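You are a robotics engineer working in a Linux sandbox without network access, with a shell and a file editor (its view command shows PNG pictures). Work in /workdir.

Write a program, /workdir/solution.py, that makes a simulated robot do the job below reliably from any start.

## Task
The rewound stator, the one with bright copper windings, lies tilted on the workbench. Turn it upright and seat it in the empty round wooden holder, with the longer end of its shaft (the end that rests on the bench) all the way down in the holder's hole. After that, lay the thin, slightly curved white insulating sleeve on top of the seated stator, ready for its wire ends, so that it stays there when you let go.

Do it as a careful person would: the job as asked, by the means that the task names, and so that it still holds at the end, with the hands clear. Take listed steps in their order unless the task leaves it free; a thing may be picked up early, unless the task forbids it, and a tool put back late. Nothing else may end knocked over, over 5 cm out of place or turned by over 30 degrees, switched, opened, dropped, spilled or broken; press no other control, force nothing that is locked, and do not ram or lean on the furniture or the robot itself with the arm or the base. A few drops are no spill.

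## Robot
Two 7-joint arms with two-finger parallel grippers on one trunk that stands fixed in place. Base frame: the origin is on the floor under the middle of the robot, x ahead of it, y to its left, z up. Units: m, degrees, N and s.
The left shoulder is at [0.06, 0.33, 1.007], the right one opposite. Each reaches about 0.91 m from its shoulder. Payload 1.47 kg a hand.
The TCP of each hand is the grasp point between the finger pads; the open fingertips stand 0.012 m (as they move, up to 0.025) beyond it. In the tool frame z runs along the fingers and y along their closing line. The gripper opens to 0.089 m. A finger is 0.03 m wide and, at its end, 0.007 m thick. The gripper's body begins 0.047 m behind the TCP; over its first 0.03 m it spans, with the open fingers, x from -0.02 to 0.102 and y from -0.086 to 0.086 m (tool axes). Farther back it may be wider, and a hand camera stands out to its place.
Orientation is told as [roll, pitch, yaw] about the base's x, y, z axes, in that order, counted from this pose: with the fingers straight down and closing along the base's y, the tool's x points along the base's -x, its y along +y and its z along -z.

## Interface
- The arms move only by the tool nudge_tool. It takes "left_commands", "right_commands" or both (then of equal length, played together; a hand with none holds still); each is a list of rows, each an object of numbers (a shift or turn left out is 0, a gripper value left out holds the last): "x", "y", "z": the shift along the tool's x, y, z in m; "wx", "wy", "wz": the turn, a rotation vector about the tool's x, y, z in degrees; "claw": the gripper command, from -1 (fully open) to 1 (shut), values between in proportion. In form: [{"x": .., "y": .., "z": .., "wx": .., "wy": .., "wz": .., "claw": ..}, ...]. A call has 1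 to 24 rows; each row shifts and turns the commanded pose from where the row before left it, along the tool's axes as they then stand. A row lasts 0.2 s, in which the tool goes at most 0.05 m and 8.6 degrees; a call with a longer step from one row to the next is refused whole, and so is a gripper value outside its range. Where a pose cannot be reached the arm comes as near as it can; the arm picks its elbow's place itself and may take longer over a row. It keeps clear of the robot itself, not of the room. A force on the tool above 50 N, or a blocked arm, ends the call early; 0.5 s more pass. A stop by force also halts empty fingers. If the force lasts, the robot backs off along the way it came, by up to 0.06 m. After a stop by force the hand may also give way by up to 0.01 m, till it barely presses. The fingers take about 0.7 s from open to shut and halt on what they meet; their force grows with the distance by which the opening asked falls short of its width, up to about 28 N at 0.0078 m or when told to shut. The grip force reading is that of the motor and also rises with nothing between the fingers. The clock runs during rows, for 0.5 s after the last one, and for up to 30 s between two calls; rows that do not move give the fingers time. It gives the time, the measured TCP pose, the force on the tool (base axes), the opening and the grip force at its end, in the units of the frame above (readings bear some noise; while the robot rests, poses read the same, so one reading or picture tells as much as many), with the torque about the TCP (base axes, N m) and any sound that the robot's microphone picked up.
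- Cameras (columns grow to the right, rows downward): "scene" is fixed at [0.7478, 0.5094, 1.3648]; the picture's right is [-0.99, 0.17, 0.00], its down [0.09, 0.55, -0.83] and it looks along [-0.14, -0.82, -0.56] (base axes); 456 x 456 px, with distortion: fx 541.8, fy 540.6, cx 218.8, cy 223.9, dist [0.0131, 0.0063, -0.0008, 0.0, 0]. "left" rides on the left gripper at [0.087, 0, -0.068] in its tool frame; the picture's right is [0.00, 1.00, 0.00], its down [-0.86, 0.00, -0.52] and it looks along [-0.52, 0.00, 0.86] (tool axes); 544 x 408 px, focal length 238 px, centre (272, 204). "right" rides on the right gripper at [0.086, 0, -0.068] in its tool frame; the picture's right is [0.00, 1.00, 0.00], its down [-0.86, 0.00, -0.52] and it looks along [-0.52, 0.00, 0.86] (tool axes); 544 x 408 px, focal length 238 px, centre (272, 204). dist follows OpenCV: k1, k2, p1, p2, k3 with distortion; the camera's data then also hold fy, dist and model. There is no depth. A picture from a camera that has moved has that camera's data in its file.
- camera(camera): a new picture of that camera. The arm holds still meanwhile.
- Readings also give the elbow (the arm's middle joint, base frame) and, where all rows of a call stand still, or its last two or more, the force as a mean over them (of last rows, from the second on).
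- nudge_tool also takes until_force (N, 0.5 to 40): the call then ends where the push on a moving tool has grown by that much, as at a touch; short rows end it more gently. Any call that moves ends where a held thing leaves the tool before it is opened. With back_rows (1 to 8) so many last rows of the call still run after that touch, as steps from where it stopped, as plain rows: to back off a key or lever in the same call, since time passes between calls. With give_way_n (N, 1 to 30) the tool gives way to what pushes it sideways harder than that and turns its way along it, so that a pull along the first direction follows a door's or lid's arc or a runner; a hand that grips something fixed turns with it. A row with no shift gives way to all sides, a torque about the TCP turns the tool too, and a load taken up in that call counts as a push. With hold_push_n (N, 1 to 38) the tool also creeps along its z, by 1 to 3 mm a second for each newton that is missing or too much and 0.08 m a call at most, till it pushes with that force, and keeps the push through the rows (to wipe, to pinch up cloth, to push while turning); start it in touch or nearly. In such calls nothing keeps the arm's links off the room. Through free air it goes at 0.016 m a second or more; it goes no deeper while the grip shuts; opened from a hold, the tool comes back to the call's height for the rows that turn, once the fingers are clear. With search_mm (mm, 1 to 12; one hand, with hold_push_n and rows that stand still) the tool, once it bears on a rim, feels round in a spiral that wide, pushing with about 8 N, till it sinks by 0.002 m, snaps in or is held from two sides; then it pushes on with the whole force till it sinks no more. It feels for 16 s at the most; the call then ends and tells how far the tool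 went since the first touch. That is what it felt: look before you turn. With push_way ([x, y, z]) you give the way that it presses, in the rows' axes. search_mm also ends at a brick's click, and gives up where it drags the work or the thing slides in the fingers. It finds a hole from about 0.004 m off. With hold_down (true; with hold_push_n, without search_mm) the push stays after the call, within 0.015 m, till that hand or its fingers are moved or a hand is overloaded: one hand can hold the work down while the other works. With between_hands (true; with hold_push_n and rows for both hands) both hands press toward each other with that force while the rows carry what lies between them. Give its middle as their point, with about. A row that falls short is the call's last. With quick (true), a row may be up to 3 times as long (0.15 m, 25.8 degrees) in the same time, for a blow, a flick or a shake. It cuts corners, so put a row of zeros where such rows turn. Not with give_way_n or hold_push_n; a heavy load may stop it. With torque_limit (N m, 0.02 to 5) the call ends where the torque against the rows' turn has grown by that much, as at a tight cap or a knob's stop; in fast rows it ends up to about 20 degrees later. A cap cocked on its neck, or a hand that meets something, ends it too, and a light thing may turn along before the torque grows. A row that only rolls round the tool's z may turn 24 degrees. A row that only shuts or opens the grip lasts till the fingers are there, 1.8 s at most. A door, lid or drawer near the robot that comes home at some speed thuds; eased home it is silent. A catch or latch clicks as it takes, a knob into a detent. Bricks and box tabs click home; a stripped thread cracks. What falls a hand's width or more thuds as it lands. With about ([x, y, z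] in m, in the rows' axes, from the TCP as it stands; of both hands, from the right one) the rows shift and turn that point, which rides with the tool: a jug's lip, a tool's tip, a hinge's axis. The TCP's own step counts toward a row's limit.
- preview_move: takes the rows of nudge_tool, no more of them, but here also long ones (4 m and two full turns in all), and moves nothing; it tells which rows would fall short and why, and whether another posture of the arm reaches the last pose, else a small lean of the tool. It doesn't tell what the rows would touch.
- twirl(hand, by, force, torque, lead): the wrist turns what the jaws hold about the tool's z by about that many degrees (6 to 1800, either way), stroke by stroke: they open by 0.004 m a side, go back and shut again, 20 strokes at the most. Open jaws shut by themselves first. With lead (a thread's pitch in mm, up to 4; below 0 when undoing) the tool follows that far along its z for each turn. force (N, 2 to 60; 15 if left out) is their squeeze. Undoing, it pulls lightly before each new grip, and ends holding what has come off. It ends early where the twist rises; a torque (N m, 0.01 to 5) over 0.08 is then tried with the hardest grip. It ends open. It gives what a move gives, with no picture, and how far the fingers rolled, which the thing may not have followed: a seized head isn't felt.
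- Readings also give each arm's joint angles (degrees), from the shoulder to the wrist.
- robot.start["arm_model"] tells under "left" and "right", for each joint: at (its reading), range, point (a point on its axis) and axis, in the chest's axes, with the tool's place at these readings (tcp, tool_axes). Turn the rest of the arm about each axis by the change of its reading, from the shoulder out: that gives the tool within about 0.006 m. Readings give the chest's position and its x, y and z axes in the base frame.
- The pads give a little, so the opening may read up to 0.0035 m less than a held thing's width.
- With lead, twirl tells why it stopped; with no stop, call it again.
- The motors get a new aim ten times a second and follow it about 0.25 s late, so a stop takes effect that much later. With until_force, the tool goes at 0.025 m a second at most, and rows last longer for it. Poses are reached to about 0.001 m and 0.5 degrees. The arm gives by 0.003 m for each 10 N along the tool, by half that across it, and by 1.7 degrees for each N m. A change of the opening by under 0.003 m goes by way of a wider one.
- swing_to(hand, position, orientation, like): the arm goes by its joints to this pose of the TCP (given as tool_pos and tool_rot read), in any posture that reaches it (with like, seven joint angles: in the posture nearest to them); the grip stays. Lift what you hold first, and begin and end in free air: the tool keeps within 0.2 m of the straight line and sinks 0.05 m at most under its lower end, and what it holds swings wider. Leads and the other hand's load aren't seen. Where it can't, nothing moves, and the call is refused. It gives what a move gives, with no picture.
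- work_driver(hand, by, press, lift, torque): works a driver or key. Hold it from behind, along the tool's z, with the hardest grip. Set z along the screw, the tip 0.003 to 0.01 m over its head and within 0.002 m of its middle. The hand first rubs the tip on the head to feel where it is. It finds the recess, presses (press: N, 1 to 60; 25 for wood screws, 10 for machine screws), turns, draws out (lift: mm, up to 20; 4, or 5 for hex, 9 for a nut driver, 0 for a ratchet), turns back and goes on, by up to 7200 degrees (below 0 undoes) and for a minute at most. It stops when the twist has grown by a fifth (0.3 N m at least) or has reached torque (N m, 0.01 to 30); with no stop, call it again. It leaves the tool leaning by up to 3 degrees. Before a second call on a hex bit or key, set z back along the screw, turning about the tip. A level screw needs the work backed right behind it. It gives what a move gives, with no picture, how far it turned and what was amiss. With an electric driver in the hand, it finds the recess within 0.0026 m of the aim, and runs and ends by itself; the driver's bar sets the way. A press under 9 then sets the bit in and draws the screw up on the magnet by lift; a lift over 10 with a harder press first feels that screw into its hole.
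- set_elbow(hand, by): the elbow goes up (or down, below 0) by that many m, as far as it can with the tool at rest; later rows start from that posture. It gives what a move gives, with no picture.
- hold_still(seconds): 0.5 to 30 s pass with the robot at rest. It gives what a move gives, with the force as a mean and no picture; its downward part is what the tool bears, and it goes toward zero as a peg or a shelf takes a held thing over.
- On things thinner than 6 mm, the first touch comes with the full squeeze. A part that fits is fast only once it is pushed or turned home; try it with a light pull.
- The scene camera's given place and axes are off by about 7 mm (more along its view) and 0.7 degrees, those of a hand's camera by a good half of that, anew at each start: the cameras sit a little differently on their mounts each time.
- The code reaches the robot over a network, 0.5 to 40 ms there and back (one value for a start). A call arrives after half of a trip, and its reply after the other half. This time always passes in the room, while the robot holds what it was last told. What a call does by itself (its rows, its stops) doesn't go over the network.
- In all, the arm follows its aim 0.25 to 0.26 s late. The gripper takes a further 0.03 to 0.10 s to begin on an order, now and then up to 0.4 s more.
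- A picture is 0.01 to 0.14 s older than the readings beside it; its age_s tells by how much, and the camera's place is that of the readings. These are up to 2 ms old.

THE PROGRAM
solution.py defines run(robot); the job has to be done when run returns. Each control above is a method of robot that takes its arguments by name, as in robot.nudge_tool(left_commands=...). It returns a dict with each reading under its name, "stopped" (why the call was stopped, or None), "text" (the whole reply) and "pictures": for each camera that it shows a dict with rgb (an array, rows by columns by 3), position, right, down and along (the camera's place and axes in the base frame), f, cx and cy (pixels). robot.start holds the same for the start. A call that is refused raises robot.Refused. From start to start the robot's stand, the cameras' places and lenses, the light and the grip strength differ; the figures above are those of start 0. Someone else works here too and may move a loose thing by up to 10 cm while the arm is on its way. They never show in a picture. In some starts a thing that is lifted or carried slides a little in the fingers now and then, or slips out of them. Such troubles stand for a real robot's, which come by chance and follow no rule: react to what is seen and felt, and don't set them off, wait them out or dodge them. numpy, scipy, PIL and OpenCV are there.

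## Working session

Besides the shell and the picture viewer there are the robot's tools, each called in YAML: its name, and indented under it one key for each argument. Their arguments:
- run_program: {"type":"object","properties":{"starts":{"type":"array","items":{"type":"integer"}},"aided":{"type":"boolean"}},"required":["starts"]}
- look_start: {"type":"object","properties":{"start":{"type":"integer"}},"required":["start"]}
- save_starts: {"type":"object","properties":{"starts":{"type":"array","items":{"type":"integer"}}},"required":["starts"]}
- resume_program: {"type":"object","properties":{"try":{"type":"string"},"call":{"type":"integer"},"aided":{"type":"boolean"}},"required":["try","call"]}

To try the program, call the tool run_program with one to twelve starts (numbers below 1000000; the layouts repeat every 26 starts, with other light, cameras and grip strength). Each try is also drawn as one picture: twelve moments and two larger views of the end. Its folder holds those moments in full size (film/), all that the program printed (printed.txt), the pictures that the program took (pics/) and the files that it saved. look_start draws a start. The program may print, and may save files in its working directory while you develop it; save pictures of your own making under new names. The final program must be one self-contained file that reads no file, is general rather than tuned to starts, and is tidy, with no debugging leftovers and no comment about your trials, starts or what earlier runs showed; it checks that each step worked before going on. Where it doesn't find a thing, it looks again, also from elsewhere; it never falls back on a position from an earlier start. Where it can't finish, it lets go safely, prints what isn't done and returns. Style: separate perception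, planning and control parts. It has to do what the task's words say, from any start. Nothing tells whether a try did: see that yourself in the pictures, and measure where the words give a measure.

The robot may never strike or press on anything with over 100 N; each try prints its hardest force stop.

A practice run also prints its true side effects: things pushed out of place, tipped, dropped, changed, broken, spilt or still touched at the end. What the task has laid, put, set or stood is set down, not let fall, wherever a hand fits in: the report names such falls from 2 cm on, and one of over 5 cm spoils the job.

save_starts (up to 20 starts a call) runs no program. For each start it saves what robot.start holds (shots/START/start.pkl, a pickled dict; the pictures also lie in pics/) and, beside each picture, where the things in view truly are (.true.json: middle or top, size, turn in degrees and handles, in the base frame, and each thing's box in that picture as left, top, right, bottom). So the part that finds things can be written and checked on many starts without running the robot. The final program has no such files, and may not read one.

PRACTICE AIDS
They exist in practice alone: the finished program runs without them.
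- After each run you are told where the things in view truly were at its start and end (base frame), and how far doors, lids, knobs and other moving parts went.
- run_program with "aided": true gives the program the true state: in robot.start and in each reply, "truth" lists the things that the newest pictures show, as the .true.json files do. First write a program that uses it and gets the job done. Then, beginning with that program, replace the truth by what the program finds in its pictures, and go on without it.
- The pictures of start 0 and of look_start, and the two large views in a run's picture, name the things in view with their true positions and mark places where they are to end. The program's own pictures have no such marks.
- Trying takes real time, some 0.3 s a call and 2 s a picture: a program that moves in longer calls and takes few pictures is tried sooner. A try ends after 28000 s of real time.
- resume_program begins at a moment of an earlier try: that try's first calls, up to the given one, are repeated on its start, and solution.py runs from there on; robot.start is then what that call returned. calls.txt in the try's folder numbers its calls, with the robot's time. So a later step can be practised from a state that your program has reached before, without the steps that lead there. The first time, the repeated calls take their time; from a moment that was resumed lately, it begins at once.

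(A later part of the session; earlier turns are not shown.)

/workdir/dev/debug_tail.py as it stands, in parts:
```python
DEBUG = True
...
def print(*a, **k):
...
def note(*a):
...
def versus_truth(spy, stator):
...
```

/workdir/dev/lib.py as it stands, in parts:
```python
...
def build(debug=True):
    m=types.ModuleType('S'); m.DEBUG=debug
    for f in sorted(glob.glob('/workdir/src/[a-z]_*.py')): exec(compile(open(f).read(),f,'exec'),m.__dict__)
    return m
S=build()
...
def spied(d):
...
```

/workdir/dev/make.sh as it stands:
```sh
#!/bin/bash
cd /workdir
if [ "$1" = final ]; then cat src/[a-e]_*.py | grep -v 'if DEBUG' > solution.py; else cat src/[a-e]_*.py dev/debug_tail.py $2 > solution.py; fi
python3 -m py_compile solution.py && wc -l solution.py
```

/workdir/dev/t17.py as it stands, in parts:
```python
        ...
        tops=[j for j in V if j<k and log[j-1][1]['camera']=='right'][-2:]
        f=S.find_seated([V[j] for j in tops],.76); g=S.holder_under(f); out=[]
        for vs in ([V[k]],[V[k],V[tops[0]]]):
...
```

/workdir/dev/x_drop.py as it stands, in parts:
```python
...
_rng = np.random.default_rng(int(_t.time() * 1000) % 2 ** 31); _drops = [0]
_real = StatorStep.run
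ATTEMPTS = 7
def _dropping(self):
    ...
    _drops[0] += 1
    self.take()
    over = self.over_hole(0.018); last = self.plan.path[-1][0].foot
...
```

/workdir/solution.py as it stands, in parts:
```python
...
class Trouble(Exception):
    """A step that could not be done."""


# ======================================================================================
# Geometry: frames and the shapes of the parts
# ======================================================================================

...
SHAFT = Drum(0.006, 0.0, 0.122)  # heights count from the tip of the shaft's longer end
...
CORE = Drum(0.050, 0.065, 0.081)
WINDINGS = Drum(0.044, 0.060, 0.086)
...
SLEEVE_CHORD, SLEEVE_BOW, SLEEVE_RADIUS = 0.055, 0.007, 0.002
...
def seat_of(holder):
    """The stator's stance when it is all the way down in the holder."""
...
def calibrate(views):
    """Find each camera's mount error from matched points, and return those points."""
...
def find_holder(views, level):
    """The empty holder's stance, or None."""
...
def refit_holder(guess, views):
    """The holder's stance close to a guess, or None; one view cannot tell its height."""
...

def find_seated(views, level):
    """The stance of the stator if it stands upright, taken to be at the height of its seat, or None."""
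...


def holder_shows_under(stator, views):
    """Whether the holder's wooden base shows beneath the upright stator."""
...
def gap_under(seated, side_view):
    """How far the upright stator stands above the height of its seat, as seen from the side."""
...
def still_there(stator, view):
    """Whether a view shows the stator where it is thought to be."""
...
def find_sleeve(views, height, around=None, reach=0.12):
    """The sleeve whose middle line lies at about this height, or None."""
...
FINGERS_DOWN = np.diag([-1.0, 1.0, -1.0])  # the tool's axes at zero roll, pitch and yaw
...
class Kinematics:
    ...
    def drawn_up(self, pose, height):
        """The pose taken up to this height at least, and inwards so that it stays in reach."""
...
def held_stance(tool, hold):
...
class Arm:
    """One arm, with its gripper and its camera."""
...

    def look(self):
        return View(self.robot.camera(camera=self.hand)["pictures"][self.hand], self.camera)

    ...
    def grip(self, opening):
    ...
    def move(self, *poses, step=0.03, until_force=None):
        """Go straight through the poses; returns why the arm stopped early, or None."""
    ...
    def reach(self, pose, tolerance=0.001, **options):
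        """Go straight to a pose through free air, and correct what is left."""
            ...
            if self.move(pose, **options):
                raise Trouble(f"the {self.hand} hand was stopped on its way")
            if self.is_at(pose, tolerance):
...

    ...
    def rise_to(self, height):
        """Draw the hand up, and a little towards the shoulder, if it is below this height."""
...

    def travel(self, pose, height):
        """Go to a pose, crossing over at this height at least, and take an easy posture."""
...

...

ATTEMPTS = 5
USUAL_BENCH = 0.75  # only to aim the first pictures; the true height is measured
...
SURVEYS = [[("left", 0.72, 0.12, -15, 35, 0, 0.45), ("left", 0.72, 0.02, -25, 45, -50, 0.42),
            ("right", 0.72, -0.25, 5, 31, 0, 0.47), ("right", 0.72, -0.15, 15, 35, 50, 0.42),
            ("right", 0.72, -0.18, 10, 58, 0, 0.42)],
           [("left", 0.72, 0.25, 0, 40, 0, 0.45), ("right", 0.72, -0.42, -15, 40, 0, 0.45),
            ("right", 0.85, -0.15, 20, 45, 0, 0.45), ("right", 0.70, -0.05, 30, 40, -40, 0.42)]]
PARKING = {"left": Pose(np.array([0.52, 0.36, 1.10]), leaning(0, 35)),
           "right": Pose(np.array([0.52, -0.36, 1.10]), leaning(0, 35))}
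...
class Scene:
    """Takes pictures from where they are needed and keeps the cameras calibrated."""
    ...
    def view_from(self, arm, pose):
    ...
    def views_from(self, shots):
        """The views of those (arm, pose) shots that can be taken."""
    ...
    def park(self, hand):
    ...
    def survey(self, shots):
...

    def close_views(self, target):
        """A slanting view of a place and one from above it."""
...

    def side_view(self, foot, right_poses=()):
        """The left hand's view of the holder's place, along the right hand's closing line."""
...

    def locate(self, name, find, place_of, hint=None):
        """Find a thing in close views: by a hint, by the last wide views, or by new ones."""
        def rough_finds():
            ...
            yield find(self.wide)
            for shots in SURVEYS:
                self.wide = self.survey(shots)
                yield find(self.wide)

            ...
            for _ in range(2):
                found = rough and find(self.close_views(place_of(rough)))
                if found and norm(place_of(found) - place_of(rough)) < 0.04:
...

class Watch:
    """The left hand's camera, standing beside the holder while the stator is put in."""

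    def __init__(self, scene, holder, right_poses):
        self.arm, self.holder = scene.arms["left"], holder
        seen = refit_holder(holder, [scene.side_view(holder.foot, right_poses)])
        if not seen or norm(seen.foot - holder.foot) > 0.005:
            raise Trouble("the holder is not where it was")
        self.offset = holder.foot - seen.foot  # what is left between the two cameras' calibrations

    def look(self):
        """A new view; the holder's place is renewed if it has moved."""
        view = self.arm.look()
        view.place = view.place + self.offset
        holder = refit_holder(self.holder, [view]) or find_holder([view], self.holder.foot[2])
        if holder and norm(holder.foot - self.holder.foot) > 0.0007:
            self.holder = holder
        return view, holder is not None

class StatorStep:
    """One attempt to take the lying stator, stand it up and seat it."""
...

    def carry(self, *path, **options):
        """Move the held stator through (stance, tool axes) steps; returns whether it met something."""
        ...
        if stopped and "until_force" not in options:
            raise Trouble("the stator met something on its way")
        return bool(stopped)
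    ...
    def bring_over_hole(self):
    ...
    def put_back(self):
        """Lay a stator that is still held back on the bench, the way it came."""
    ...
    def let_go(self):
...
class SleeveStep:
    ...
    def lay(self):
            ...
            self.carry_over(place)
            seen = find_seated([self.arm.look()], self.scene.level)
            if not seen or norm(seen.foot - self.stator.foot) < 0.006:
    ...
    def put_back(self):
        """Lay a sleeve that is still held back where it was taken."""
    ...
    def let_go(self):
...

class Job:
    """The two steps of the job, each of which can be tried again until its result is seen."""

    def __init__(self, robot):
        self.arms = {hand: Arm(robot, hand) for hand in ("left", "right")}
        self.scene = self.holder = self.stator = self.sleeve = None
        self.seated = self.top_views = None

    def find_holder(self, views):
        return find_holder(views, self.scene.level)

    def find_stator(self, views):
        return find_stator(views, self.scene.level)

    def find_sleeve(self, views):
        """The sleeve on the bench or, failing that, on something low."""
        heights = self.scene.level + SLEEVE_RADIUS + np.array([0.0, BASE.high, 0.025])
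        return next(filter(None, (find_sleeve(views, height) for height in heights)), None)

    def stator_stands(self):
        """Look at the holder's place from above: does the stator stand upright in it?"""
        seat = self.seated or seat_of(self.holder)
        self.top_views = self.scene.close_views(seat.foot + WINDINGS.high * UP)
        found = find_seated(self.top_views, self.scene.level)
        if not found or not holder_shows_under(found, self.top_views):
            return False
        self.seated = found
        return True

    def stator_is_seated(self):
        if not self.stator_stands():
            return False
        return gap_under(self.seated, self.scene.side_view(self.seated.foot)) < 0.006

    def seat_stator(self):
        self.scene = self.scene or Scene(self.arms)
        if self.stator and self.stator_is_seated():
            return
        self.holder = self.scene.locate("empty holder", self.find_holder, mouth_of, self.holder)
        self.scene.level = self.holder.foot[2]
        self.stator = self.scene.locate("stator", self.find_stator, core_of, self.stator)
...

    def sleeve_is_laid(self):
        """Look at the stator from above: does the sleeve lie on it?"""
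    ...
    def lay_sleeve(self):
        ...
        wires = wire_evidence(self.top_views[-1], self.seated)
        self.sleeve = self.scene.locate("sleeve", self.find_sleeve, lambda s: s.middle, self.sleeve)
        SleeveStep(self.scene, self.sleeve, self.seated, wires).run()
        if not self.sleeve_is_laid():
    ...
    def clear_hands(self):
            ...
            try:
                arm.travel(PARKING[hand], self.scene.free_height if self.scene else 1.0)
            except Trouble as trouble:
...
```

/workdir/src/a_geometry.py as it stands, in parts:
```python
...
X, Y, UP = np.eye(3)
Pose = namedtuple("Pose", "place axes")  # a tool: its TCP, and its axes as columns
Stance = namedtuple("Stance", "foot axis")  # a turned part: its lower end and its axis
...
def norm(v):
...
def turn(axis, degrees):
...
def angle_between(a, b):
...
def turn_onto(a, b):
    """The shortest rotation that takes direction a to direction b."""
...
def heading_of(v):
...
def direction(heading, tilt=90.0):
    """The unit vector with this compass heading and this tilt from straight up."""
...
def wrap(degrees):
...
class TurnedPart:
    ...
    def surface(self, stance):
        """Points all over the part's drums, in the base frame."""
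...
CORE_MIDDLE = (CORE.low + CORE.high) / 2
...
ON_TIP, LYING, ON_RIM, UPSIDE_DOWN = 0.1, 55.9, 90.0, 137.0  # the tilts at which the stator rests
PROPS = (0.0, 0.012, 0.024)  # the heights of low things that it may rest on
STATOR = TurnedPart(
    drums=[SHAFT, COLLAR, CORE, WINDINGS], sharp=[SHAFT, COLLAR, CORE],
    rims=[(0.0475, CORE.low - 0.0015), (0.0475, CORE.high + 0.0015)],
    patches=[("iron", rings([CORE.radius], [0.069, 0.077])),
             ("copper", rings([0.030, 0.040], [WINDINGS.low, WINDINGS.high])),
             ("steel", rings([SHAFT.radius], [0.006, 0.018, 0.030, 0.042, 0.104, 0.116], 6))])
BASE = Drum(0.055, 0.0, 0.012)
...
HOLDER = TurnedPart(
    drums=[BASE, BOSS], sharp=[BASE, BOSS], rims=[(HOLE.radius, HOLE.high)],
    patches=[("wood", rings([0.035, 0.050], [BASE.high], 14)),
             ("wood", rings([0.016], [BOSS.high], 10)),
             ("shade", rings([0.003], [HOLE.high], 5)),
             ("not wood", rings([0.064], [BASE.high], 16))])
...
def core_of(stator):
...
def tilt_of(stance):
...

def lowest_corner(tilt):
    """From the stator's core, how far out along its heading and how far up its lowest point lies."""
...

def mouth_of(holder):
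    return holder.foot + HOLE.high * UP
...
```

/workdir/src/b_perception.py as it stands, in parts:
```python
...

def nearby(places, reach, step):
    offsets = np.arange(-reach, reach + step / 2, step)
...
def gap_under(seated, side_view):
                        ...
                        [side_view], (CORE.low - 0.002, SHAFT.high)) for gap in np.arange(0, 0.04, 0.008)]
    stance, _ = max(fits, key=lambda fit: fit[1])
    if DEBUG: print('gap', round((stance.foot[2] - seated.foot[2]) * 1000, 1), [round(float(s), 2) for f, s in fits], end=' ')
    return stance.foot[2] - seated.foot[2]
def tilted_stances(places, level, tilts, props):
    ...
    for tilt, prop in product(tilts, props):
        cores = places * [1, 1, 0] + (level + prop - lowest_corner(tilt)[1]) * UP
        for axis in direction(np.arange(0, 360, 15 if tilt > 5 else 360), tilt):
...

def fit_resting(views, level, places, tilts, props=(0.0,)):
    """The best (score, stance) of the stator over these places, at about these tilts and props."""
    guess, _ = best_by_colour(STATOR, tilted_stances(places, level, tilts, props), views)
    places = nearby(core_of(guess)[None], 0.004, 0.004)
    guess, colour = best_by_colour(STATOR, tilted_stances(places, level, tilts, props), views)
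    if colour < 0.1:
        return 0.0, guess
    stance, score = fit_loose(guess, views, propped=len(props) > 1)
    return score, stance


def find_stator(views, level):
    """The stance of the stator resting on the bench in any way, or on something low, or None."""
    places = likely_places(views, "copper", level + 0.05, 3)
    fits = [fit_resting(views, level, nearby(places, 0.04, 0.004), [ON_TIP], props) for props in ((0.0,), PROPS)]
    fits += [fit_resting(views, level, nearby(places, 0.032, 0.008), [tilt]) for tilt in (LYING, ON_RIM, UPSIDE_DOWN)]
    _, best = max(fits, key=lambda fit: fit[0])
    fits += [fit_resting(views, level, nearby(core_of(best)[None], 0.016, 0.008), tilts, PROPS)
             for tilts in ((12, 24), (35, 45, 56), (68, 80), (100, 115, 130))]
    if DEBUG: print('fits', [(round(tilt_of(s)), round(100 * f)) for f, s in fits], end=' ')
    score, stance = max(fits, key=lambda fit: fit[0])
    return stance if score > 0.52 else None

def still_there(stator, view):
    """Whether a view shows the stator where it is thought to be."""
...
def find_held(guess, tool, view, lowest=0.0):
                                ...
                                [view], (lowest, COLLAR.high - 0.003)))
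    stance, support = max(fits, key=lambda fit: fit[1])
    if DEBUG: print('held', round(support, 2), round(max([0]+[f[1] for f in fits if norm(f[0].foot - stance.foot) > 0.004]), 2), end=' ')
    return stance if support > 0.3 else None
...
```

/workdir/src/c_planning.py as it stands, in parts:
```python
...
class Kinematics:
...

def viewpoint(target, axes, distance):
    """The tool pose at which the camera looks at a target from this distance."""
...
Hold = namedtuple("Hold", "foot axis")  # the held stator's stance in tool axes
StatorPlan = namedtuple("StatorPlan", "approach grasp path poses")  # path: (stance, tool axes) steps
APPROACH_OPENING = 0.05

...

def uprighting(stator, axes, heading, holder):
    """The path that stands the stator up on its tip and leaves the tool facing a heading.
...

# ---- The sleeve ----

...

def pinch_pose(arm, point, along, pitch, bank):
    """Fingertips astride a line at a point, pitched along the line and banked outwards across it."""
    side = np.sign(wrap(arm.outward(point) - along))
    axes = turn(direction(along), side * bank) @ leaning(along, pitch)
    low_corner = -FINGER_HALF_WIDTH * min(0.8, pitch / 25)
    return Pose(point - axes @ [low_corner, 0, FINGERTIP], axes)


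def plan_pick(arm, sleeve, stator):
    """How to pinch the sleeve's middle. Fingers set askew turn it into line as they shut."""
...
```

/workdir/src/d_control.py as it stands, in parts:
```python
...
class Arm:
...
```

```bash
cd /workdir; cat > dev/ed.py <<'E'
def sub(p,a,b):
    s=open(p).read(); assert s.count(a)==1,(p,a,s.count(a)); open(p,'w').write(s.replace(a,b))
def between(p,a,b,new):
    s=open(p).read(); i=s.index(a); j=s.index(b,i); open(p,'w').write(s[:i]+new+s[j:])
G,P,C,D,J=['/workdir/src/'+n for n in ('a_geometry.py','b_perception.py','c_planning.py','d_control.py','e_job.py')]
E
python3 - <<'E'
import sys; sys.path.insert(0,'dev')
from ed import *
between(P,'def fit_resting','def still_there','''def fit_resting(views, level, places, tilts, props=(0.0,)):
    """The best (stance, score) of the stator over these places, at about these tilts and props."""
    guess, _ = best_by_colour(STATOR, tilted_stances(places, level, tilts, props), views)
    places = nearby(core_of(guess)[None], 0.004, 0.004)
    guess, colour = best_by_colour(STATOR, tilted_stances(places, level, tilts, props), views)
    return fit_loose(guess, views, propped=len(props) > 1) if colour > 0.1 else (guess, 0.0)


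def find_stator(views, level):
    """The stance of the stator resting on the bench in any way, or on something low, or None."""
    places = likely_places(views, "copper", level + 0.05, 3)
    fits = [fit_resting(views, level, nearby(places, 0.04, 0.004), [ON_TIP], [prop]) for prop in PROPS[:2]]
    fits += [fit_resting(views, level, nearby(places, 0.032, 0.008), [tilt]) for tilt in (LYING, ON_RIM, UPSIDE_DOWN)]
    places = nearby(core_of(best_of(fits)[0])[None], 0.016, 0.008)
    fits += [fit_resting(views, level, places, tilts, PROPS) for tilts in ((12, 24), (35, 45, 56), (68, 80))]
    if DEBUG: print('fits', [(round(tilt_of(s)), round(100 * f)) for s, f in fits], end=' ')
    stance, score = best_of(fits)
    return stance if score > 0.52 else None


''')
sub(P,'''def nearby(places''','''def best_of(fits):
    return max(fits, key=lambda fit: fit[1])


def nearby(places''')
sub(P,"    stance, _ = max(fits, key=lambda fit: fit[1])\n","    stance, _ = best_of(fits)\n")
sub(P,"    stance, support = max(fits, key=lambda fit: fit[1])\n","    stance, support = best_of(fits)\n")

between(C,'def uprighting','# ---- The sleeve','''def tilting(stator, axes, end_tilt, yaw=0.0, lift=0.0, on_tip=False):
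    """The steps that tilt the stator, and turn it about the vertical, with its core staying in place.

    It rests on the bench until it is nearly upright, as the pads cannot bear its torque before that.
    """
    start, hinge, path = tilt_of(stator), np.cross(stator.axis, UP), []
    for share in np.linspace(0, 1, 21):
        tilt = start + share * (end_tilt - start)
        rotation = turn(UP, yaw * share ** 2) @ turn(hinge, start - tilt)
        axis = rotation @ stator.axis
        rise = core_height(tilt) - core_height(start) + lift * max(0.0, 1 - tilt / min(start, 34))
        foot = stator.foot + CORE_MIDDLE * (stator.axis - axis) * (UP if on_tip else 1) + rise * UP
        path.append((Stance(foot, axis), rotation @ axes))
    return path


def uprighting(stator, axes, heading, holder):
    """The steps that stand the stator up and leave the tool facing a heading.

    The tip is drawn along under the core, unless the holder's base is in its way.
    """
    closing = turn_onto(stator.axis, UP) @ axes[:, 1]
    way = np.linspace(stator.foot, core_of(stator), 5)[1:] - holder.foot
    on_tip = norm(way[:, :2]).min() < BASE.radius + 0.012
    return tilting(stator, axes, 0.0, wrap(heading + 90 - heading_of(-closing)), 0.010 + BASE.high * on_tip, on_tip)


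def plan_stator(arm, stator, holder, blocked_ways):
    """The best way to take the loose stator, stand it up and bring it to the holder.

    One that lies upside down is taken by its long end instead, and only tipped back.
    """
    end = Stance(core_of(stator) + CORE_MIDDLE * stator.axis, -stator.axis) if upside_down(stator) else stator
    level, heading, options = holder.foot[2], working_heading(arm, holder.foot), []
    solid, stand = STATOR.surface(stator), HOLDER.surface(holder)
    for roll, slant in product(range(-180, 180, 20), (84, 72, 60, 45, 30, 12)):
        grasp = shaft_grasp(end, roll, slant)
        approach = Pose(grasp.place - 0.055 * grasp.axes[:, 2], grasp.axes)
        if grasp.axes[2, 2] > -0.1 or clearance(grasp, APPROACH_OPENING, solid) < 0.004:
            continue
        if upside_down(stator):
            path = tilting(stator, grasp.axes, LYING + 10)
        else:
            path = uprighting(stator, grasp.axes, heading, holder)
        hold = hold_of(grasp, stator)
        poses = [approach] + [tool_for(hold, *step) for step in path[::4]]
        if min(min(lowest(p, APPROACH_OPENING) - level, clearance(p, APPROACH_OPENING, stand)) for p in poses) < 0.006:
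            continue
        if not upside_down(stator):
            poses += [tool_for(hold, Stance(holder.foot + height * UP, UP), path[-1][1]) for height in (0.07, 0.0)]
        swing = angle_between(grasp.axes[:, 1], poses[-1].axes[:, 1])
        cost = arm.strain(poses) + max(bulk_penalty(p, level) for p in poses) + swing / 120 + (84 - slant) / 40
        cost += sum(angle_between(grasp.axes[:, 2], way) < 25 for way in blocked_ways)
        options.append((cost, StatorPlan(end.axis, approach, grasp, path, poses)))
    return cheapest(options, "the stator lies where the hand cannot take it")


''')
sub(C,'''StatorPlan = namedtuple("StatorPlan", "approach grasp path poses")  # path: (stance, tool axes) steps
''','''# end: the way in which the gripped end points; path: (stance, tool axes) steps; poses: the tool's, in brief
StatorPlan = namedtuple("StatorPlan", "end approach grasp path poses")
''')
between(G,'def lowest_corner','def mouth_of','''def upside_down(stator):
    return tilt_of(stator) > (ON_RIM + UPSIDE_DOWN) / 2


def core_height(tilt):
    """How high the stator's core is when it touches the bench at this tilt."""
    cosine, sine, _ = direction(tilt)
    return max(d.radius * sine + (CORE_MIDDLE - end) * cosine for d in STATOR.drums for end in (d.low, d.high))


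''')
sub(P,"(level + prop - lowest_corner(tilt)[1])","(level + prop + core_height(tilt))")
E
cat > dev/t19.py <<'E'
from lib import *
S.DEBUG=False
st,log,V,C=spied('runs/018_start101')
K=S.Kinematics(st,'right'); L=S.Kinematics(st,'left')
from multiprocessing import Pool
def one(a):
    Hxy,off,hd,tilt,prop=a; H=S.Stance(np.array([*Hxy,.76]),S.UP)
    ax=S.direction(hd,tilt); T=S.Stance(H.foot+[*off,prop+S.core_height(tilt)]-.073*ax,ax); t=time.time()
    try:
        h=S.working_heading(K,H.foot); p=S.plan_stator(K,T,H,[]); lo=S.plan_lookout(L,S.mouth_of(H),h+90,p.poses)
        cam=lo.place+lo.axes@S.CAMERA_PLACE-S.mouth_of(H)
        return ' '.join(map(str,(a,'slant',round(S.angle_between(p.grasp.axes[:,2],-p.end)),'z',p.grasp.axes[:,2],'ytilt',round(p.grasp.axes[2,1],2),'strain',round(K.strain(p.poses),2),'lookout',round(S.norm(cam),2),round(time.time()-t,1))))
    except S.Trouble as e: return str(a)+str(e)
A=[((.775,-.16),(.01,-.124),hd,tilt,0) for tilt in (55.9,90,137) for hd in range(8,360,45)]+[((.775,-.16),(.01,-.124),0,.1,0)]+[((.775,-.16),tuple(np.round(.035*S.direction(h)[:2],3).tolist()),0,.1,.012) for h in (0,90,180,270)]
with Pool(2) as p:
    for r in p.imap(one,A): print(r)
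E
OMP_NUM_THREADS=1 python3 dev/t19.py
```

```text
((0.775, -0.16), (0.01, -0.124), 8, 55.9, 0) slant 72 z [ 0.27  0.04 -0.96] ytilt 0.0 strain 0.53 lookout 0.29 8.4
((0.775, -0.16), (0.01, -0.124), 53, 55.9, 0) slant 72 z [ 0.41  0.   -0.91] ytilt 0.28 strain 0.52 lookout 0.29 7.7
((0.775, -0.16), (0.01, -0.124), 98, 55.9, 0) slant 72 z [ 0.29  0.29 -0.91] ytilt 0.28 strain 0.91 lookout 0.29 7.0
((0.775, -0.16), (0.01, -0.124), 143, 55.9, 0) slant 45 z [ 0.5   0.19 -0.84] ytilt 0.53 strain 0.92 lookout 0.29 8.8
((0.775, -0.16), (0.01, -0.124), 188, 55.9, 0) slant 12 z [ 0.92  0.13 -0.38] ytilt -0.0 strain 0.7 lookout 0.29 9.7
((0.775, -0.16), (0.01, -0.124), 233, 55.9, 0) slant 45 z [ 0.53 -0.05 -0.84] ytilt -0.53 strain 0.64 lookout 0.29 9.4
((0.775, -0.16), (0.01, -0.124), 278, 55.9, 0) slant 72 z [ 0.36 -0.2  -0.91] ytilt -0.28 strain 0.59 lookout 0.29 8.3
((0.775, -0.16), (0.01, -0.124), 323, 55.9, 0) slant 72 z [ 0.39  0.11 -0.91] ytilt -0.28 strain 0.53 lookout 0.29 7.8
((0.775, -0.16), (0.01, -0.124), 8, 90, 0)the stator lies where the hand cannot take it
((0.775, -0.16), (0.01, -0.124), 53, 90, 0) slant 84 z [ 0.21 -0.29 -0.93] ytilt 0.34 strain 0.91 lookout 0.29 3.6
((0.775, -0.16), (0.01, -0.124), 98, 90, 0) slant 84 z [ 0.35 -0.06 -0.93] ytilt 0.34 strain 0.87 lookout 0.29 4.1
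((0.775, -0.16), (0.01, -0.124), 143, 90, 0) slant 84 z [ 0.29  0.21 -0.93] ytilt 0.34 strain 1.85 lookout 0.29 4.1
((0.775, -0.16), (0.01, -0.124), 188, 90, 0) slant 72 z [ 0.35 -0.28 -0.89] ytilt -0.34 strain 2.69 lookout 0.29 5.0
((0.775, -0.16), (0.01, -0.124), 233, 90, 0) slant 84 z [ 0.33 -0.12 -0.93] ytilt -0.34 strain 1.32 lookout 0.29 4.1
((0.775, -0.16), (0.01, -0.124), 278, 90, 0) slant 84 z [ 0.32  0.15 -0.93] ytilt -0.34 strain 0.71 lookout 0.29 4.2
((0.775, -0.16), (0.01, -0.124), 323, 90, 0) slant 84 z [ 0.3   0.57 -0.76] ytilt -0.64 strain 0.7 lookout 0.29 3.8
((0.775, -0.16), (0.01, -0.124), 8, 137, 0)the stator lies where the hand cannot take it
((0.775, -0.16), (0.01, -0.124), 53, 137, 0)the stator lies where the hand cannot take it
((0.775, -0.16), (0.01, -0.124), 98, 137, 0)the stator lies where the hand cannot take it
((0.775, -0.16), (0.01, -0.124), 143, 137, 0)the stator lies where the hand cannot take it
((0.775, -0.16), (0.01, -0.124), 188, 137, 0)the stator lies where the hand cannot take it
((0.775, -0.16), (0.01, -0.124), 233, 137, 0)the stator lies where the hand cannot take it
((0.775, -0.16), (0.01, -0.124), 278, 137, 0)the stator lies where the hand cannot take it
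((0.775, -0.16), (0.01, -0.124), 323, 137, 0)the stator lies where the hand cannot take it
((0.775, -0.16), (0.01, -0.124), 0, 0.1, 0) slant 72 z [ 0.89  0.33 -0.31] ytilt -0.0 strain 0.56 lookout 0.29 12.1
((0.775, -0.16), (0.035, 0.0), 0, 0.1, 0.012) slant 72 z [ 0.89  0.33 -0.31] ytilt -0.0 strain 0.34 lookout 0.29 11.8
((0.775, -0.16), (0.0, 0.035), 0, 0.1, 0.012) slant 72 z [ 0.89  0.33 -0.31] ytilt -0.0 strain 0.34 lookout 0.29 11.5
((0.775, -0.16), (-0.035, 0.0), 0, 0.1, 0.012) slant 72 z [ 0.89  0.33 -0.31] ytilt -0.0 strain 0.42 lookout 0.29 11.3
((0.775, -0.16), (-0.0, -0.035), 0, 0.1, 0.012) slant 72 z [ 0.89  0.33 -0.31] ytilt -0.0 strain 0.41 lookout 0.29 10.4
```

```bash
cd /workdir; cat > dev/t20.py <<'E'
from lib import *
from collections import Counter
S.DEBUG=False
st,log,V,C=spied('runs/018_start101')
K=S.Kinematics(st,'right')
H=S.Stance(np.array([.775,-.16,.76]),S.UP)
for hd,tilt in ((8,90),(8,137),(98,137),(188,137)):
    ax=S.direction(hd,tilt); T=S.Stance(H.foot+[.01,-.124,S.core_height(tilt)]-.073*ax,ax); ud=S.upside_down(T)
    end=S.Stance(S.core_of(T)+.073*ax,-ax) if ud else T; solid=S.STATOR.surface(T); print(hd,tilt)
    for slant in (90,84,72,60,45,30):
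        row=''
        for roll in range(-180,180,20):
            g=S.shaft_grasp(end,roll,slant)
            if g.axes[2,2]>-.1: row+=' .'; continue
            if S.clearance(g,.05,solid)<.004: row+=' c'; continue
            path=S.tilting(T,g.axes,66) if ud else S.uprighting(T,g.axes,S.working_heading(K,H.foot),H)
            hold=S.hold_of(g,T); poses=[S.Pose(g.place-.055*g.axes[:,2],g.axes)]+[S.tool_for(hold,*s) for s in path[::4]]
            if min(S.lowest(p,.05) for p in poses)<.766: row+=' l'; continue
            r=[K.solve(p) is None for p in poses]
            row+=' %d'%r.index(True) if any(r) else ' +'
        print('  ',slant,row)
E
python3 dev/t20.py
```

```text
8 90
   90  . . . . . l l 0 0 0 0 0 l l . . . .
   84  . . . . . l l 0 0 0 0 0 l l . . . .
   72  . . . . . l l 0 0 0 0 0 l l . . . .
   60  . . . . . l l 0 0 0 0 0 l l . . . .
   45  . . . . . l l 0 0 0 0 0 l l . . . .
   30  . . . . . . l l l l l l l . . . . .
8 137
   90  . . . . . l l l l 0 l l l l . . . .
   84  . . . . . l l l l 0 l l l l . . . .
   72  . . . . l l l l l l l l l l l . . .
   60  . . . . l l l l l l l l l l l . . .
   45  . . l l l l l l l l l l l l l l l .
   30  l l l l l l l l l l l l l l l l l l
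98 137
   90  . . . . . l l l l 0 l l l l . . . .
   84  . . . . . l l l l 0 l l l l . . . .
   72  . . . . l l l l l l l l l l l . . .
   60  . . . . l l l l l l l l l l l . . .
   45  . . l l l l l l l l l l l l l l l .
   30  l l l l l l l l l l l l l l l l l l
188 137
   90  . . . . . l l l l 4 l l l l . . . .
   84  . . . . . l l l l 4 l l l l . . . .
   72  . . . . l l l l l l l l l l l . . .
   60  . . . . l l l l l l l l l l l . . .
   45  . . l l l l l l l l l l l l l l l .
   30  l l l l l l l l l l l l l l l l l l
```

```bash
cd /workdir; python3 - <<'E'
import sys; sys.path.insert(0,'dev')
from ed import *
between(C,'def tilting','# ---- The sleeve','''def backed_off(pose):
    return Pose(pose.place - 0.055 * pose.axes[:, 2], pose.axes)


def room_for(poses, holder):
    """Whether the hand keeps off the bench and the holder in these poses."""
    stand = HOLDER.surface(holder)
    return all(lowest(pose, APPROACH_OPENING) > holder.foot[2] + 0.006
               and clearance(pose, APPROACH_OPENING, stand) > 0.006 for pose in poses)


def tilting(stator, end_tilt, yaw=0.0, lift=0.0, on_tip=False):
    """The (stance, rotation) steps that tilt the stator, and yaw it, with its core staying in place.

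    It rests on the bench until it is nearly upright, as the pads cannot bear its torque before that.
    """
    start, hinge, path = tilt_of(stator), np.cross(stator.axis, UP), []
    for share in np.linspace(0, 1, 21):
        tilt = start + share * (end_tilt - start)
        rotation = turn(UP, yaw * share ** 2) @ turn(hinge, start - tilt)
        axis = rotation @ stator.axis
        rise = core_height(tilt) - core_height(start) + lift * max(0.0, 1 - tilt / min(start, 34))
        foot = stator.foot + CORE_MIDDLE * (stator.axis - axis) * (UP if on_tip else 1) + rise * UP
        path.append((Stance(foot, axis), rotation))
    return path


def uprighting(stator, axes, heading, holder):
    """The (stance, tool axes) steps that stand the stator up and leave the tool facing a heading.

    The tip is drawn along under the core, unless the holder's base is in its way.
    """
    yaw = wrap(heading + 90 - heading_of(turn_onto(stator.axis, UP) @ -axes[:, 1]))
    way = np.linspace(stator.foot, core_of(stator), 5)[1:] - holder.foot
    on_tip = norm(way[:, :2]).min() < BASE.radius + 0.012
    steps = tilting(stator, 0.0, yaw, 0.010 + BASE.high * on_tip, on_tip)
    return [(stance, rotation @ axes) for stance, rotation in steps]


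def plan_seating(arm, stator, holder, blocked_ways):
    """The best way to take the loose stator by its short end, stand it up and bring it to the holder."""
    heading, solid, options = working_heading(arm, holder.foot), STATOR.surface(stator), []
    for roll, slant in product(range(-180, 180, 20), (72, 60, 45, 30, 12)):
        grasp = shaft_grasp(stator, roll, slant)
        if grasp.axes[2, 2] > -0.2 or clearance(grasp, APPROACH_OPENING, solid) < 0.004:
            continue
        hold, path = hold_of(grasp, stator), uprighting(stator, grasp.axes, heading, holder)
        poses = [backed_off(grasp)] + [tool_for(hold, *step) for step in path[::4]]
        if not room_for(poses, holder):
            continue
        poses += [tool_for(hold, Stance(holder.foot + height * UP, UP), path[-1][1]) for height in (0.07, 0.0)]
        swing = angle_between(grasp.axes[:, 1], poses[-1].axes[:, 1])
        cost = arm.strain(poses) + max(bulk_penalty(pose, holder.foot[2]) for pose in poses)
        cost += swing / 120 - slant / 40 + sum(angle_between(grasp.axes[:, 2], way) < 25 for way in blocked_ways)
        options.append((cost, StatorPlan(stator.axis, poses, path)))
    return cheapest(options, "the stator lies where the hand cannot take it")


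def plan_tipping(arm, stator, holder):
    """How to tip a stator that has rolled over back onto its long end, which swivels between the pads."""
    stances, options = [stance for stance, _ in tilting(stator, LYING + 12)[::2]], []
    solids = [STATOR.surface(stance) for stance in stances]
    for flip, pitch, bank in product((0, 180), range(-15, 61, 15), (0, 12, 24)):
        axes = astride(arm, stator.foot, heading_of(stator.axis) + flip, pitch, bank)
        poses = [Pose(foot + 0.018 * axis - 0.007 * axes[:, 2], axes) for foot, axis in stances]
        gaps = [clearance(pose, APPROACH_OPENING, solid) for pose, solid in zip(poses, solids)]
        poses.insert(0, backed_off(poses[0]))
        if min(gaps) > 0.004 and room_for(poses, holder):
            cost = arm.strain(poses) + bulk_penalty(poses[-1], holder.foot[2]) + (bank / 20) ** 2
            options.append((cost, StatorPlan(-stator.axis, poses, None)))
    return cheapest(options, "the stator has rolled over where the hand cannot tip it back")


''')
sub(C,'''# end: the way in which the gripped end points; path: (stance, tool axes) steps; poses: the tool's, in brief
StatorPlan = namedtuple("StatorPlan", "end approach grasp path poses")
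''','''# end: where the gripped end points; poses: the tool's, from its approach on; path: see uprighting
StatorPlan = namedtuple("StatorPlan", "end poses path")
''')
between(C,'def pinch_pose','def plan_pick','''def pinch_pose(arm, point, along, pitch, bank):
    """The pose with the fingertips' lowest corners astride a line at a point."""
    axes, low_corner = astride(arm, point, along, pitch, bank), -FINGER_HALF_WIDTH * min(0.8, pitch / 25)
    return Pose(point - axes @ [low_corner, 0, FINGERTIP], axes)


''')
sub(C,'''def viewpoint(''','''def astride(arm, point, along, pitch, bank):
    """Tool axes that close across a level line, pitched along it and banked away from the shoulder."""
    side = np.sign(wrap(arm.outward(point) - along))
    return turn(direction(along), side * bank) @ leaning(along, pitch)


def viewpoint(''')
between(G,'def upside_down','def core_height','')
E
cat > dev/t19.py <<'E'
from lib import *
S.DEBUG=False
st,log,V,C=spied('runs/018_start101')
K=S.Kinematics(st,'right'); L=S.Kinematics(st,'left')
from multiprocessing import Pool
def one(a):
    Hxy,off,hd,tilt,prop=a; H=S.Stance(np.array([*Hxy,.76]),S.UP)
    ax=S.direction(hd,tilt); T=S.Stance(H.foot+[*off,prop+S.core_height(tilt)]-.073*ax,ax); t=time.time(); o=[a]
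    for f in ((lambda:S.plan_tipping(K,T,H)),(lambda:S.plan_seating(K,T,H,[]))):
        try:
            p=f(); g=p.poses[1]
            o+=['| slant',round(S.angle_between(g.axes[:,2],-p.end)),'z',g.axes[:,2],'ytilt',round(g.axes[2,1],2),'strain',round(K.strain(p.poses),2),round(time.time()-t,1)]
        except S.Trouble as e: o+=['| no']
    return ' '.join(map(str,o))
A=[((.775,-.16),(dx,-.11),hd,tilt,0) for dx in (.01,.06) for tilt in (90,137) for hd in list(range(8,360,45))+[30,-15]]
with Pool(2) as p:
    for r in p.imap(one,A): print(r)
E
OMP_NUM_THREADS=1 python3 dev/t19.py
```

```text
((0.775, -0.16), (0.01, -0.11), 8, 90, 0) | slant 30 z [ 0.86  0.12 -0.5 ] ytilt -0.0 strain 0.32 1.5 | no
((0.775, -0.16), (0.01, -0.11), 53, 90, 0) | slant 75 z [ 0.16  0.21 -0.97] ytilt 0.0 strain 1.29 1.5 | no
((0.775, -0.16), (0.01, -0.11), 98, 90, 0) | no | slant 72 z [ 0.37 -0.26 -0.89] ytilt 0.34 strain 0.61 2.3
((0.775, -0.16), (0.01, -0.11), 143, 90, 0) | no | slant 72 z [ 0.44  0.07 -0.89] ytilt 0.34 strain 1.4 3.0
((0.775, -0.16), (0.01, -0.11), 188, 90, 0) | no | slant 72 z [ 0.35 -0.28 -0.89] ytilt -0.34 strain 2.95 3.3
((0.775, -0.16), (0.01, -0.11), 233, 90, 0) | no | slant 72 z [ 0.45  0.05 -0.89] ytilt -0.34 strain 1.06 2.9
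((0.775, -0.16), (0.01, -0.11), 278, 90, 0) | no | slant 72 z [ 0.28  0.35 -0.89] ytilt -0.34 strain 0.67 2.9
((0.775, -0.16), (0.01, -0.11), 323, 90, 0) | no | no
((0.775, -0.16), (0.01, -0.11), 30, 90, 0) | slant 30 z [ 0.75  0.43 -0.5 ] ytilt -0.0 strain 0.85 1.5 | no
((0.775, -0.16), (0.01, -0.11), -15, 90, 0) | slant 30 z [ 0.84 -0.22 -0.5 ] ytilt -0.0 strain 0.47 1.5 | no
((0.775, -0.16), (0.01, -0.11), 8, 137, 0) | slant 17 z [ 0.86  0.12 -0.5 ] ytilt -0.0 strain 0.3 1.5 | no
((0.775, -0.16), (0.01, -0.11), 53, 137, 0) | slant 28 z [ 0.16  0.21 -0.97] ytilt 0.0 strain 1.4 1.5 | no
((0.775, -0.16), (0.01, -0.11), 98, 137, 0) | no | no
((0.775, -0.16), (0.01, -0.11), 143, 137, 0) | no | no
((0.775, -0.16), (0.01, -0.11), 188, 137, 0) | no | no
((0.775, -0.16), (0.01, -0.11), 233, 137, 0) | no | no
((0.775, -0.16), (0.01, -0.11), 278, 137, 0) | no | no
((0.775, -0.16), (0.01, -0.11), 323, 137, 0) | no | no
((0.775, -0.16), (0.01, -0.11), 30, 137, 0) | slant 17 z [ 0.75  0.43 -0.5 ] ytilt -0.0 strain 0.85 1.6 | no
((0.775, -0.16), (0.01, -0.11), -15, 137, 0) | slant 17 z [ 0.84 -0.22 -0.5 ] ytilt -0.0 strain 0.45 1.7 | no
((0.775, -0.16), (0.06, -0.11), 8, 90, 0) | slant 30 z [ 0.86  0.12 -0.5 ] ytilt -0.0 strain 0.25 2.0 | no
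((0.775, -0.16), (0.06, -0.11), 53, 90, 0) | slant 30 z [ 0.52  0.69 -0.5 ] ytilt -0.0 strain 1.13 1.6 | no
((0.775, -0.16), (0.06, -0.11), 98, 90, 0) | no | slant 72 z [ 0.37 -0.26 -0.89] ytilt 0.34 strain 0.76 2.4
((0.775, -0.16), (0.06, -0.11), 143, 90, 0) | no | slant 72 z [ 0.61  0.3  -0.73] ytilt 0.64 strain 1.27 2.8
((0.775, -0.16), (0.06, -0.11), 188, 90, 0) | no | no
((0.775, -0.16), (0.06, -0.11), 233, 90, 0) | no | slant 72 z [ 0.67 -0.12 -0.73] ytilt -0.64 strain 0.95 3.2
((0.775, -0.16), (0.06, -0.11), 278, 90, 0) | no | slant 72 z [ 0.56  0.39 -0.73] ytilt -0.64 strain 0.5 2.6
((0.775, -0.16), (0.06, -0.11), 323, 90, 0) | no | no
((0.775, -0.16), (0.06, -0.11), 30, 90, 0) | slant 30 z [ 0.75  0.43 -0.5 ] ytilt -0.0 strain 0.75 1.5 | no
((0.775, -0.16), (0.06, -0.11), -15, 90, 0) | no | no
((0.775, -0.16), (0.06, -0.11), 8, 137, 0) | slant 17 z [ 0.86  0.12 -0.5 ] ytilt -0.0 strain 0.24 1.5 | no
((0.775, -0.16), (0.06, -0.11), 53, 137, 0) | slant 17 z [ 0.52  0.69 -0.5 ] ytilt -0.0 strain 1.06 1.7 | no
((0.775, -0.16), (0.06, -0.11), 98, 137, 0) | no | no
((0.775, -0.16), (0.06, -0.11), 143, 137, 0) | no | no
((0.775, -0.16), (0.06, -0.11), 188, 137, 0) | no | no
((0.775, -0.16), (0.06, -0.11), 233, 137, 0) | no | no
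((0.775, -0.16), (0.06, -0.11), 278, 137, 0) | no | no
((0.775, -0.16), (0.06, -0.11), 323, 137, 0) | no | no
((0.775, -0.16), (0.06, -0.11), 30, 137, 0) | slant 17 z [ 0.75  0.43 -0.5 ] ytilt -0.0 strain 0.67 1.6 | no
((0.775, -0.16), (0.06, -0.11), -15, 137, 0) | no | no
```

```bash
cd /workdir; python3 - <<'E'
import sys; sys.path.insert(0,'dev')
from ed import *
between(J,'    def close_views','    def side_view','''    def close_views(self, target, shots=CLOSE_SHOTS):
        self.park("left")
        arm = self.arms["right"]
        heading = arm.model.outward(target)
        views = self.views_from((arm, viewpoint(target, leaning(heading, lean), distance)) for lean, distance in shots)
        if len(self.album) < 10:
            self.album = self.album + views
            calibrate(self.album)
        return views

''')
sub(J,'''PARKING = {''','''CLOSE_SHOTS = [(60, 0.27), (33, 0.22)]  # (the tool's lean, distance): slanting, and from above
LOW_SHOT = (82, 0.30)  # this one sees under the stator's core
PARKING = {''')
sub(J,"def locate(self, name, find, place_of, hint=None):","def locate(self, name, find, place_of, hint, shots=CLOSE_SHOTS):")
sub(J,'''            for shots in SURVEYS:
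                self.wide = self.survey(shots)
''','''            for survey in SURVEYS:
                self.wide = self.survey(survey)
''')
sub(J,"find(self.close_views(place_of(rough)))","find(self.close_views(place_of(rough), shots))")
sub(J,"ATTEMPTS = 5","ATTEMPTS = 7")
between(J,'class Watch:','    def look(self):\n        """A new view','''class Watch:
    """The left hand's camera, standing beside the holder while the stator is put in."""

    def __init__(self, scene):
        self.scene, self.arm = scene, scene.arms["left"]
        self.holder = self.offset = None  # offset: what is left between the two cameras' calibrations

    def take_post(self, right_poses):
        view = self.scene.side_view(self.holder.foot, right_poses)
        if self.offset is None:
            seen = refit_holder(self.holder, [view])
            if DEBUG: note('offset', seen and self.holder.foot - seen.foot)
            if not seen or norm(seen.foot - self.holder.foot) > 0.007:
                raise Trouble("the holder is not where it was")
            self.offset = self.holder.foot - seen.foot

''')
between(J,'class StatorStep:','    def carry(self, *path','''class ShaftStep:
    """A step that holds the stator by its shaft."""

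    def __init__(self, scene, stator, plan):
        self.scene, self.arm, self.stator, self.plan = scene, scene.arms["right"], stator, plan
        self.hold = None

    @property
    def holding(self):
        return self.arm.opening > SHAFT.radius

    def check_grip(self):
        if not self.holding:
            raise Trouble("the stator slipped out of the fingers")

    def take(self):
        """Close in on the shaft, look once more in case it was moved, and grip it clear of its collar."""
        approach, grasp = self.plan.poses[:2]
        if not still_there(self.stator, self.scene.view_from(self.arm, approach)):
            raise Trouble("the stator is not where it was")
        self.arm.grip(APPROACH_OPENING)
        for extra in (0.0, 0.003, 0.006):
            self.arm.reach(Pose(grasp.place + extra * self.plan.end, grasp.axes), step=0.005, until_force=8)
            self.arm.grip(0.0)
            if abs(self.arm.opening - 2 * SHAFT.radius) < 0.0016:
                self.hold = hold_of(self.arm.pose, self.stator)
                return
            self.arm.grip(APPROACH_OPENING)
        raise Trouble("the fingers did not close on the shaft")


class TippingStep(ShaftStep):
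    """One attempt to tip a stator that has rolled over back onto its long end."""

    def __init__(self, scene, stator, holder):
        super().__init__(scene, stator, plan_tipping(scene.arms["right"].model, stator, holder))

    def run(self):
        self.take()
        self.arm.move(*self.plan.poses[2:], step=0.006, until_force=25)
        self.arm.grip(APPROACH_OPENING)
        self.arm.move(backed_off(self.arm.pose), step=0.015)


class SeatingStep(ShaftStep):
    """One attempt to take the loose stator, stand it up and seat it."""

    def __init__(self, scene, stator, watch, blocked_ways):
        model = scene.arms["right"].model
        super().__init__(scene, stator, plan_seating(model, stator, watch.holder, blocked_ways))
        self.watch, self.heading = watch, working_heading(model, watch.holder.foot)

    def run(self):
        self.watch.take_post(self.plan.poses)
        self.take()
        try:
            self.carry(*self.plan.path[1:])
            self.bring_over_hole()
            self.insert()
        except Trouble:
            self.put_back()
            raise
        finally:
            self.let_go()

    @property
    def stance(self):
        return held_stance(self.arm.pose, self.hold)

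    def height_over(self, level):
        return self.stance.foot[2] - self.watch.holder.foot[2] - level

''')
between(J,'class Job:','    def sleeve_is_laid','''class Job:
    """The two steps of the job, each of which can be tried again until its result is seen."""

    def __init__(self, robot):
        self.arms = {hand: Arm(robot, hand) for hand in ("left", "right")}
        self.stator = self.sleeve = self.seated = self.top_views = None
        self.blocked_ways = []

    @cached_property
    def scene(self):
        return Scene(self.arms)

    @cached_property
    def watch(self):
        return Watch(self.scene)

    def locate_stator(self):
        self.stator = self.scene.locate("stator", lambda views: find_stator(views, self.scene.level),
                                        core_of, self.stator, [LOW_SHOT] + CLOSE_SHOTS)
        if DEBUG: note('stator', self.stator.foot + 0.061 * self.stator.axis, heading_of(self.stator.axis), tilt_of(self.stator), versus_truth(self.arms['right'].robot, self.stator))

    def locate_holder(self):
        """Find the holder anew, unless the stator covers the place where it was last seen."""
        last = self.watch.holder
        if last is None or norm((core_of(self.stator) - last.foot)[:2]) > CORE.radius + BASE.radius:
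            self.watch.holder = self.scene.locate("empty holder", lambda views: find_holder(views, self.scene.level),
                                                  mouth_of, last)
            if DEBUG: note('holder', self.watch.holder.foot, 'level', self.scene.level)
            self.scene.level = self.watch.holder.foot[2]

    def locate_sleeve(self):
        """Find the sleeve on the bench or, failing that, on something low."""
        def find(views):
            return next(filter(None, (find_sleeve(views, self.scene.level + prop + SLEEVE_RADIUS) for prop in PROPS)), None)

        self.sleeve = self.scene.locate("sleeve", find, lambda sleeve: sleeve.middle, self.sleeve)

    def stator_stands_at(self, seat):
        """Look from above: does the stator stand upright at about this place?"""
        self.top_views = self.scene.close_views(seat.foot + WINDINGS.high * UP)
        found = find_upright(self.top_views, self.scene.level)
        if DEBUG: note('stands', found and found.foot - seat.foot)
        self.seated = found or self.seated
        return found is not None

    def stator_is_seated(self):
        """Look from above and from the side: does the stator stand in the holder, all the way down?"""
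        if not self.watch.holder or not self.stator_stands_at(seat_of(self.watch.holder)):
            return False
        view = self.scene.side_view(self.seated.foot)
        return holder_shows_under(self.seated, view) and gap_under(self.seated, view) < 0.006

    def tip_back(self):
        """Tip a stator back that has rolled over; one on its rim may also be taken as it is."""
        try:
            TippingStep(self.scene, self.stator, self.watch.holder).run()
        except Trouble:
            if tilt_of(self.stator) > ON_RIM + 12:
                raise
        self.locate_stator()

    def seat_stator(self):
        if self.stator_is_seated():
            return
        self.locate_stator()
        self.locate_holder()
        if tilt_of(self.stator) > ON_RIM - 12:
            self.tip_back()
        step = SeatingStep(self.scene, self.stator, self.watch, self.blocked_ways)
        try:
            step.run()
        except Blocked:
            self.blocked_ways.append(step.plan.poses[0].axes[:, 2])
            raise
        if not self.stator_is_seated():
            raise Trouble("the stator is not seen all the way down in the holder")

''')
sub(J,"        if not self.stator_stands():\n            raise Trouble(\"the stator is no longer","        if not self.stator_stands_at(self.seated):\n            raise Trouble(\"the stator is no longer")
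sub(J,'''        self.sleeve = self.scene.locate("sleeve", self.find_sleeve, lambda s: s.middle, self.sleeve)
        SleeveStep''','''        self.locate_sleeve()
        SleeveStep''')
sub(J,"self.scene.free_height if self.scene else 1.0)","PARKING[hand].place[2] - 0.12)")
sub(J,"find_seated([self.arm.look()]","find_upright([self.arm.look()]")
sub(J,'raise Trouble("the stator met something on its way")','raise Blocked("the stator met something on its way")')
sub(P,"def find_seated(","def find_upright(")
sub(G,'''    """A step that could not be done."""
''','''    """A step that could not be done."""


class Blocked(Trouble):
    """A move that ran into something."""
''')
sub(D,'raise Trouble(f"the {self.hand} hand was stopped on its way")','raise Blocked(f"the {self.hand} hand was stopped on its way")')
between(D,'    def travel','ZZZ','') if False else None
s=open(D).read(); i=s.index('    def travel')
s=s[:i]+'''    def swing(self, pose):
        """Go to a pose by the joints, in an easy posture if there is a way to it."""
        joints = self.model.solve(pose)
        if joints is None:
            raise Trouble(f"a pose is out of the {self.hand} arm's reach")
        angles = Rotation.from_matrix(pose.axes @ FINGERS_DOWN).as_euler("xyz", degrees=True)
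        for posture in ({"like": joints.tolist()}, {}):
            try:
                self.reply = self.robot.swing_to(hand=self.hand, position=pose.place.tolist(),
                                                 orientation=angles.tolist(), **posture)
                return
            except self.robot.Refused:
                continue
        raise Trouble(f"the {self.hand} arm finds no way to a pose")

    def travel(self, pose, height):
        """Go to a pose, crossing over at this height at least and feeling the way down from there."""
        self.rise_to(height)
        self.swing(self.model.drawn_up(pose, height))
        self.reach(pose, 0.003, until_force=10 if pose.place[2] < height else None)
'''
open(D,'w').write(s)
E
sed -i 's/find_seated/find_upright/g' dev/t17.py; sed -i 's/StatorStep/SeatingStep/g; s/^    self.take()/    self.watch.take_post(self.plan.poses); self.take()/; s/^ATTEMPTS = 7/ATTEMPTS = 9/' dev/x_drop.py; dev/make.sh; python3 -m pyflakes solution.py 2>&1 | head
```

```text
1603 solution.py
python3.13: No module named pyflakes
```

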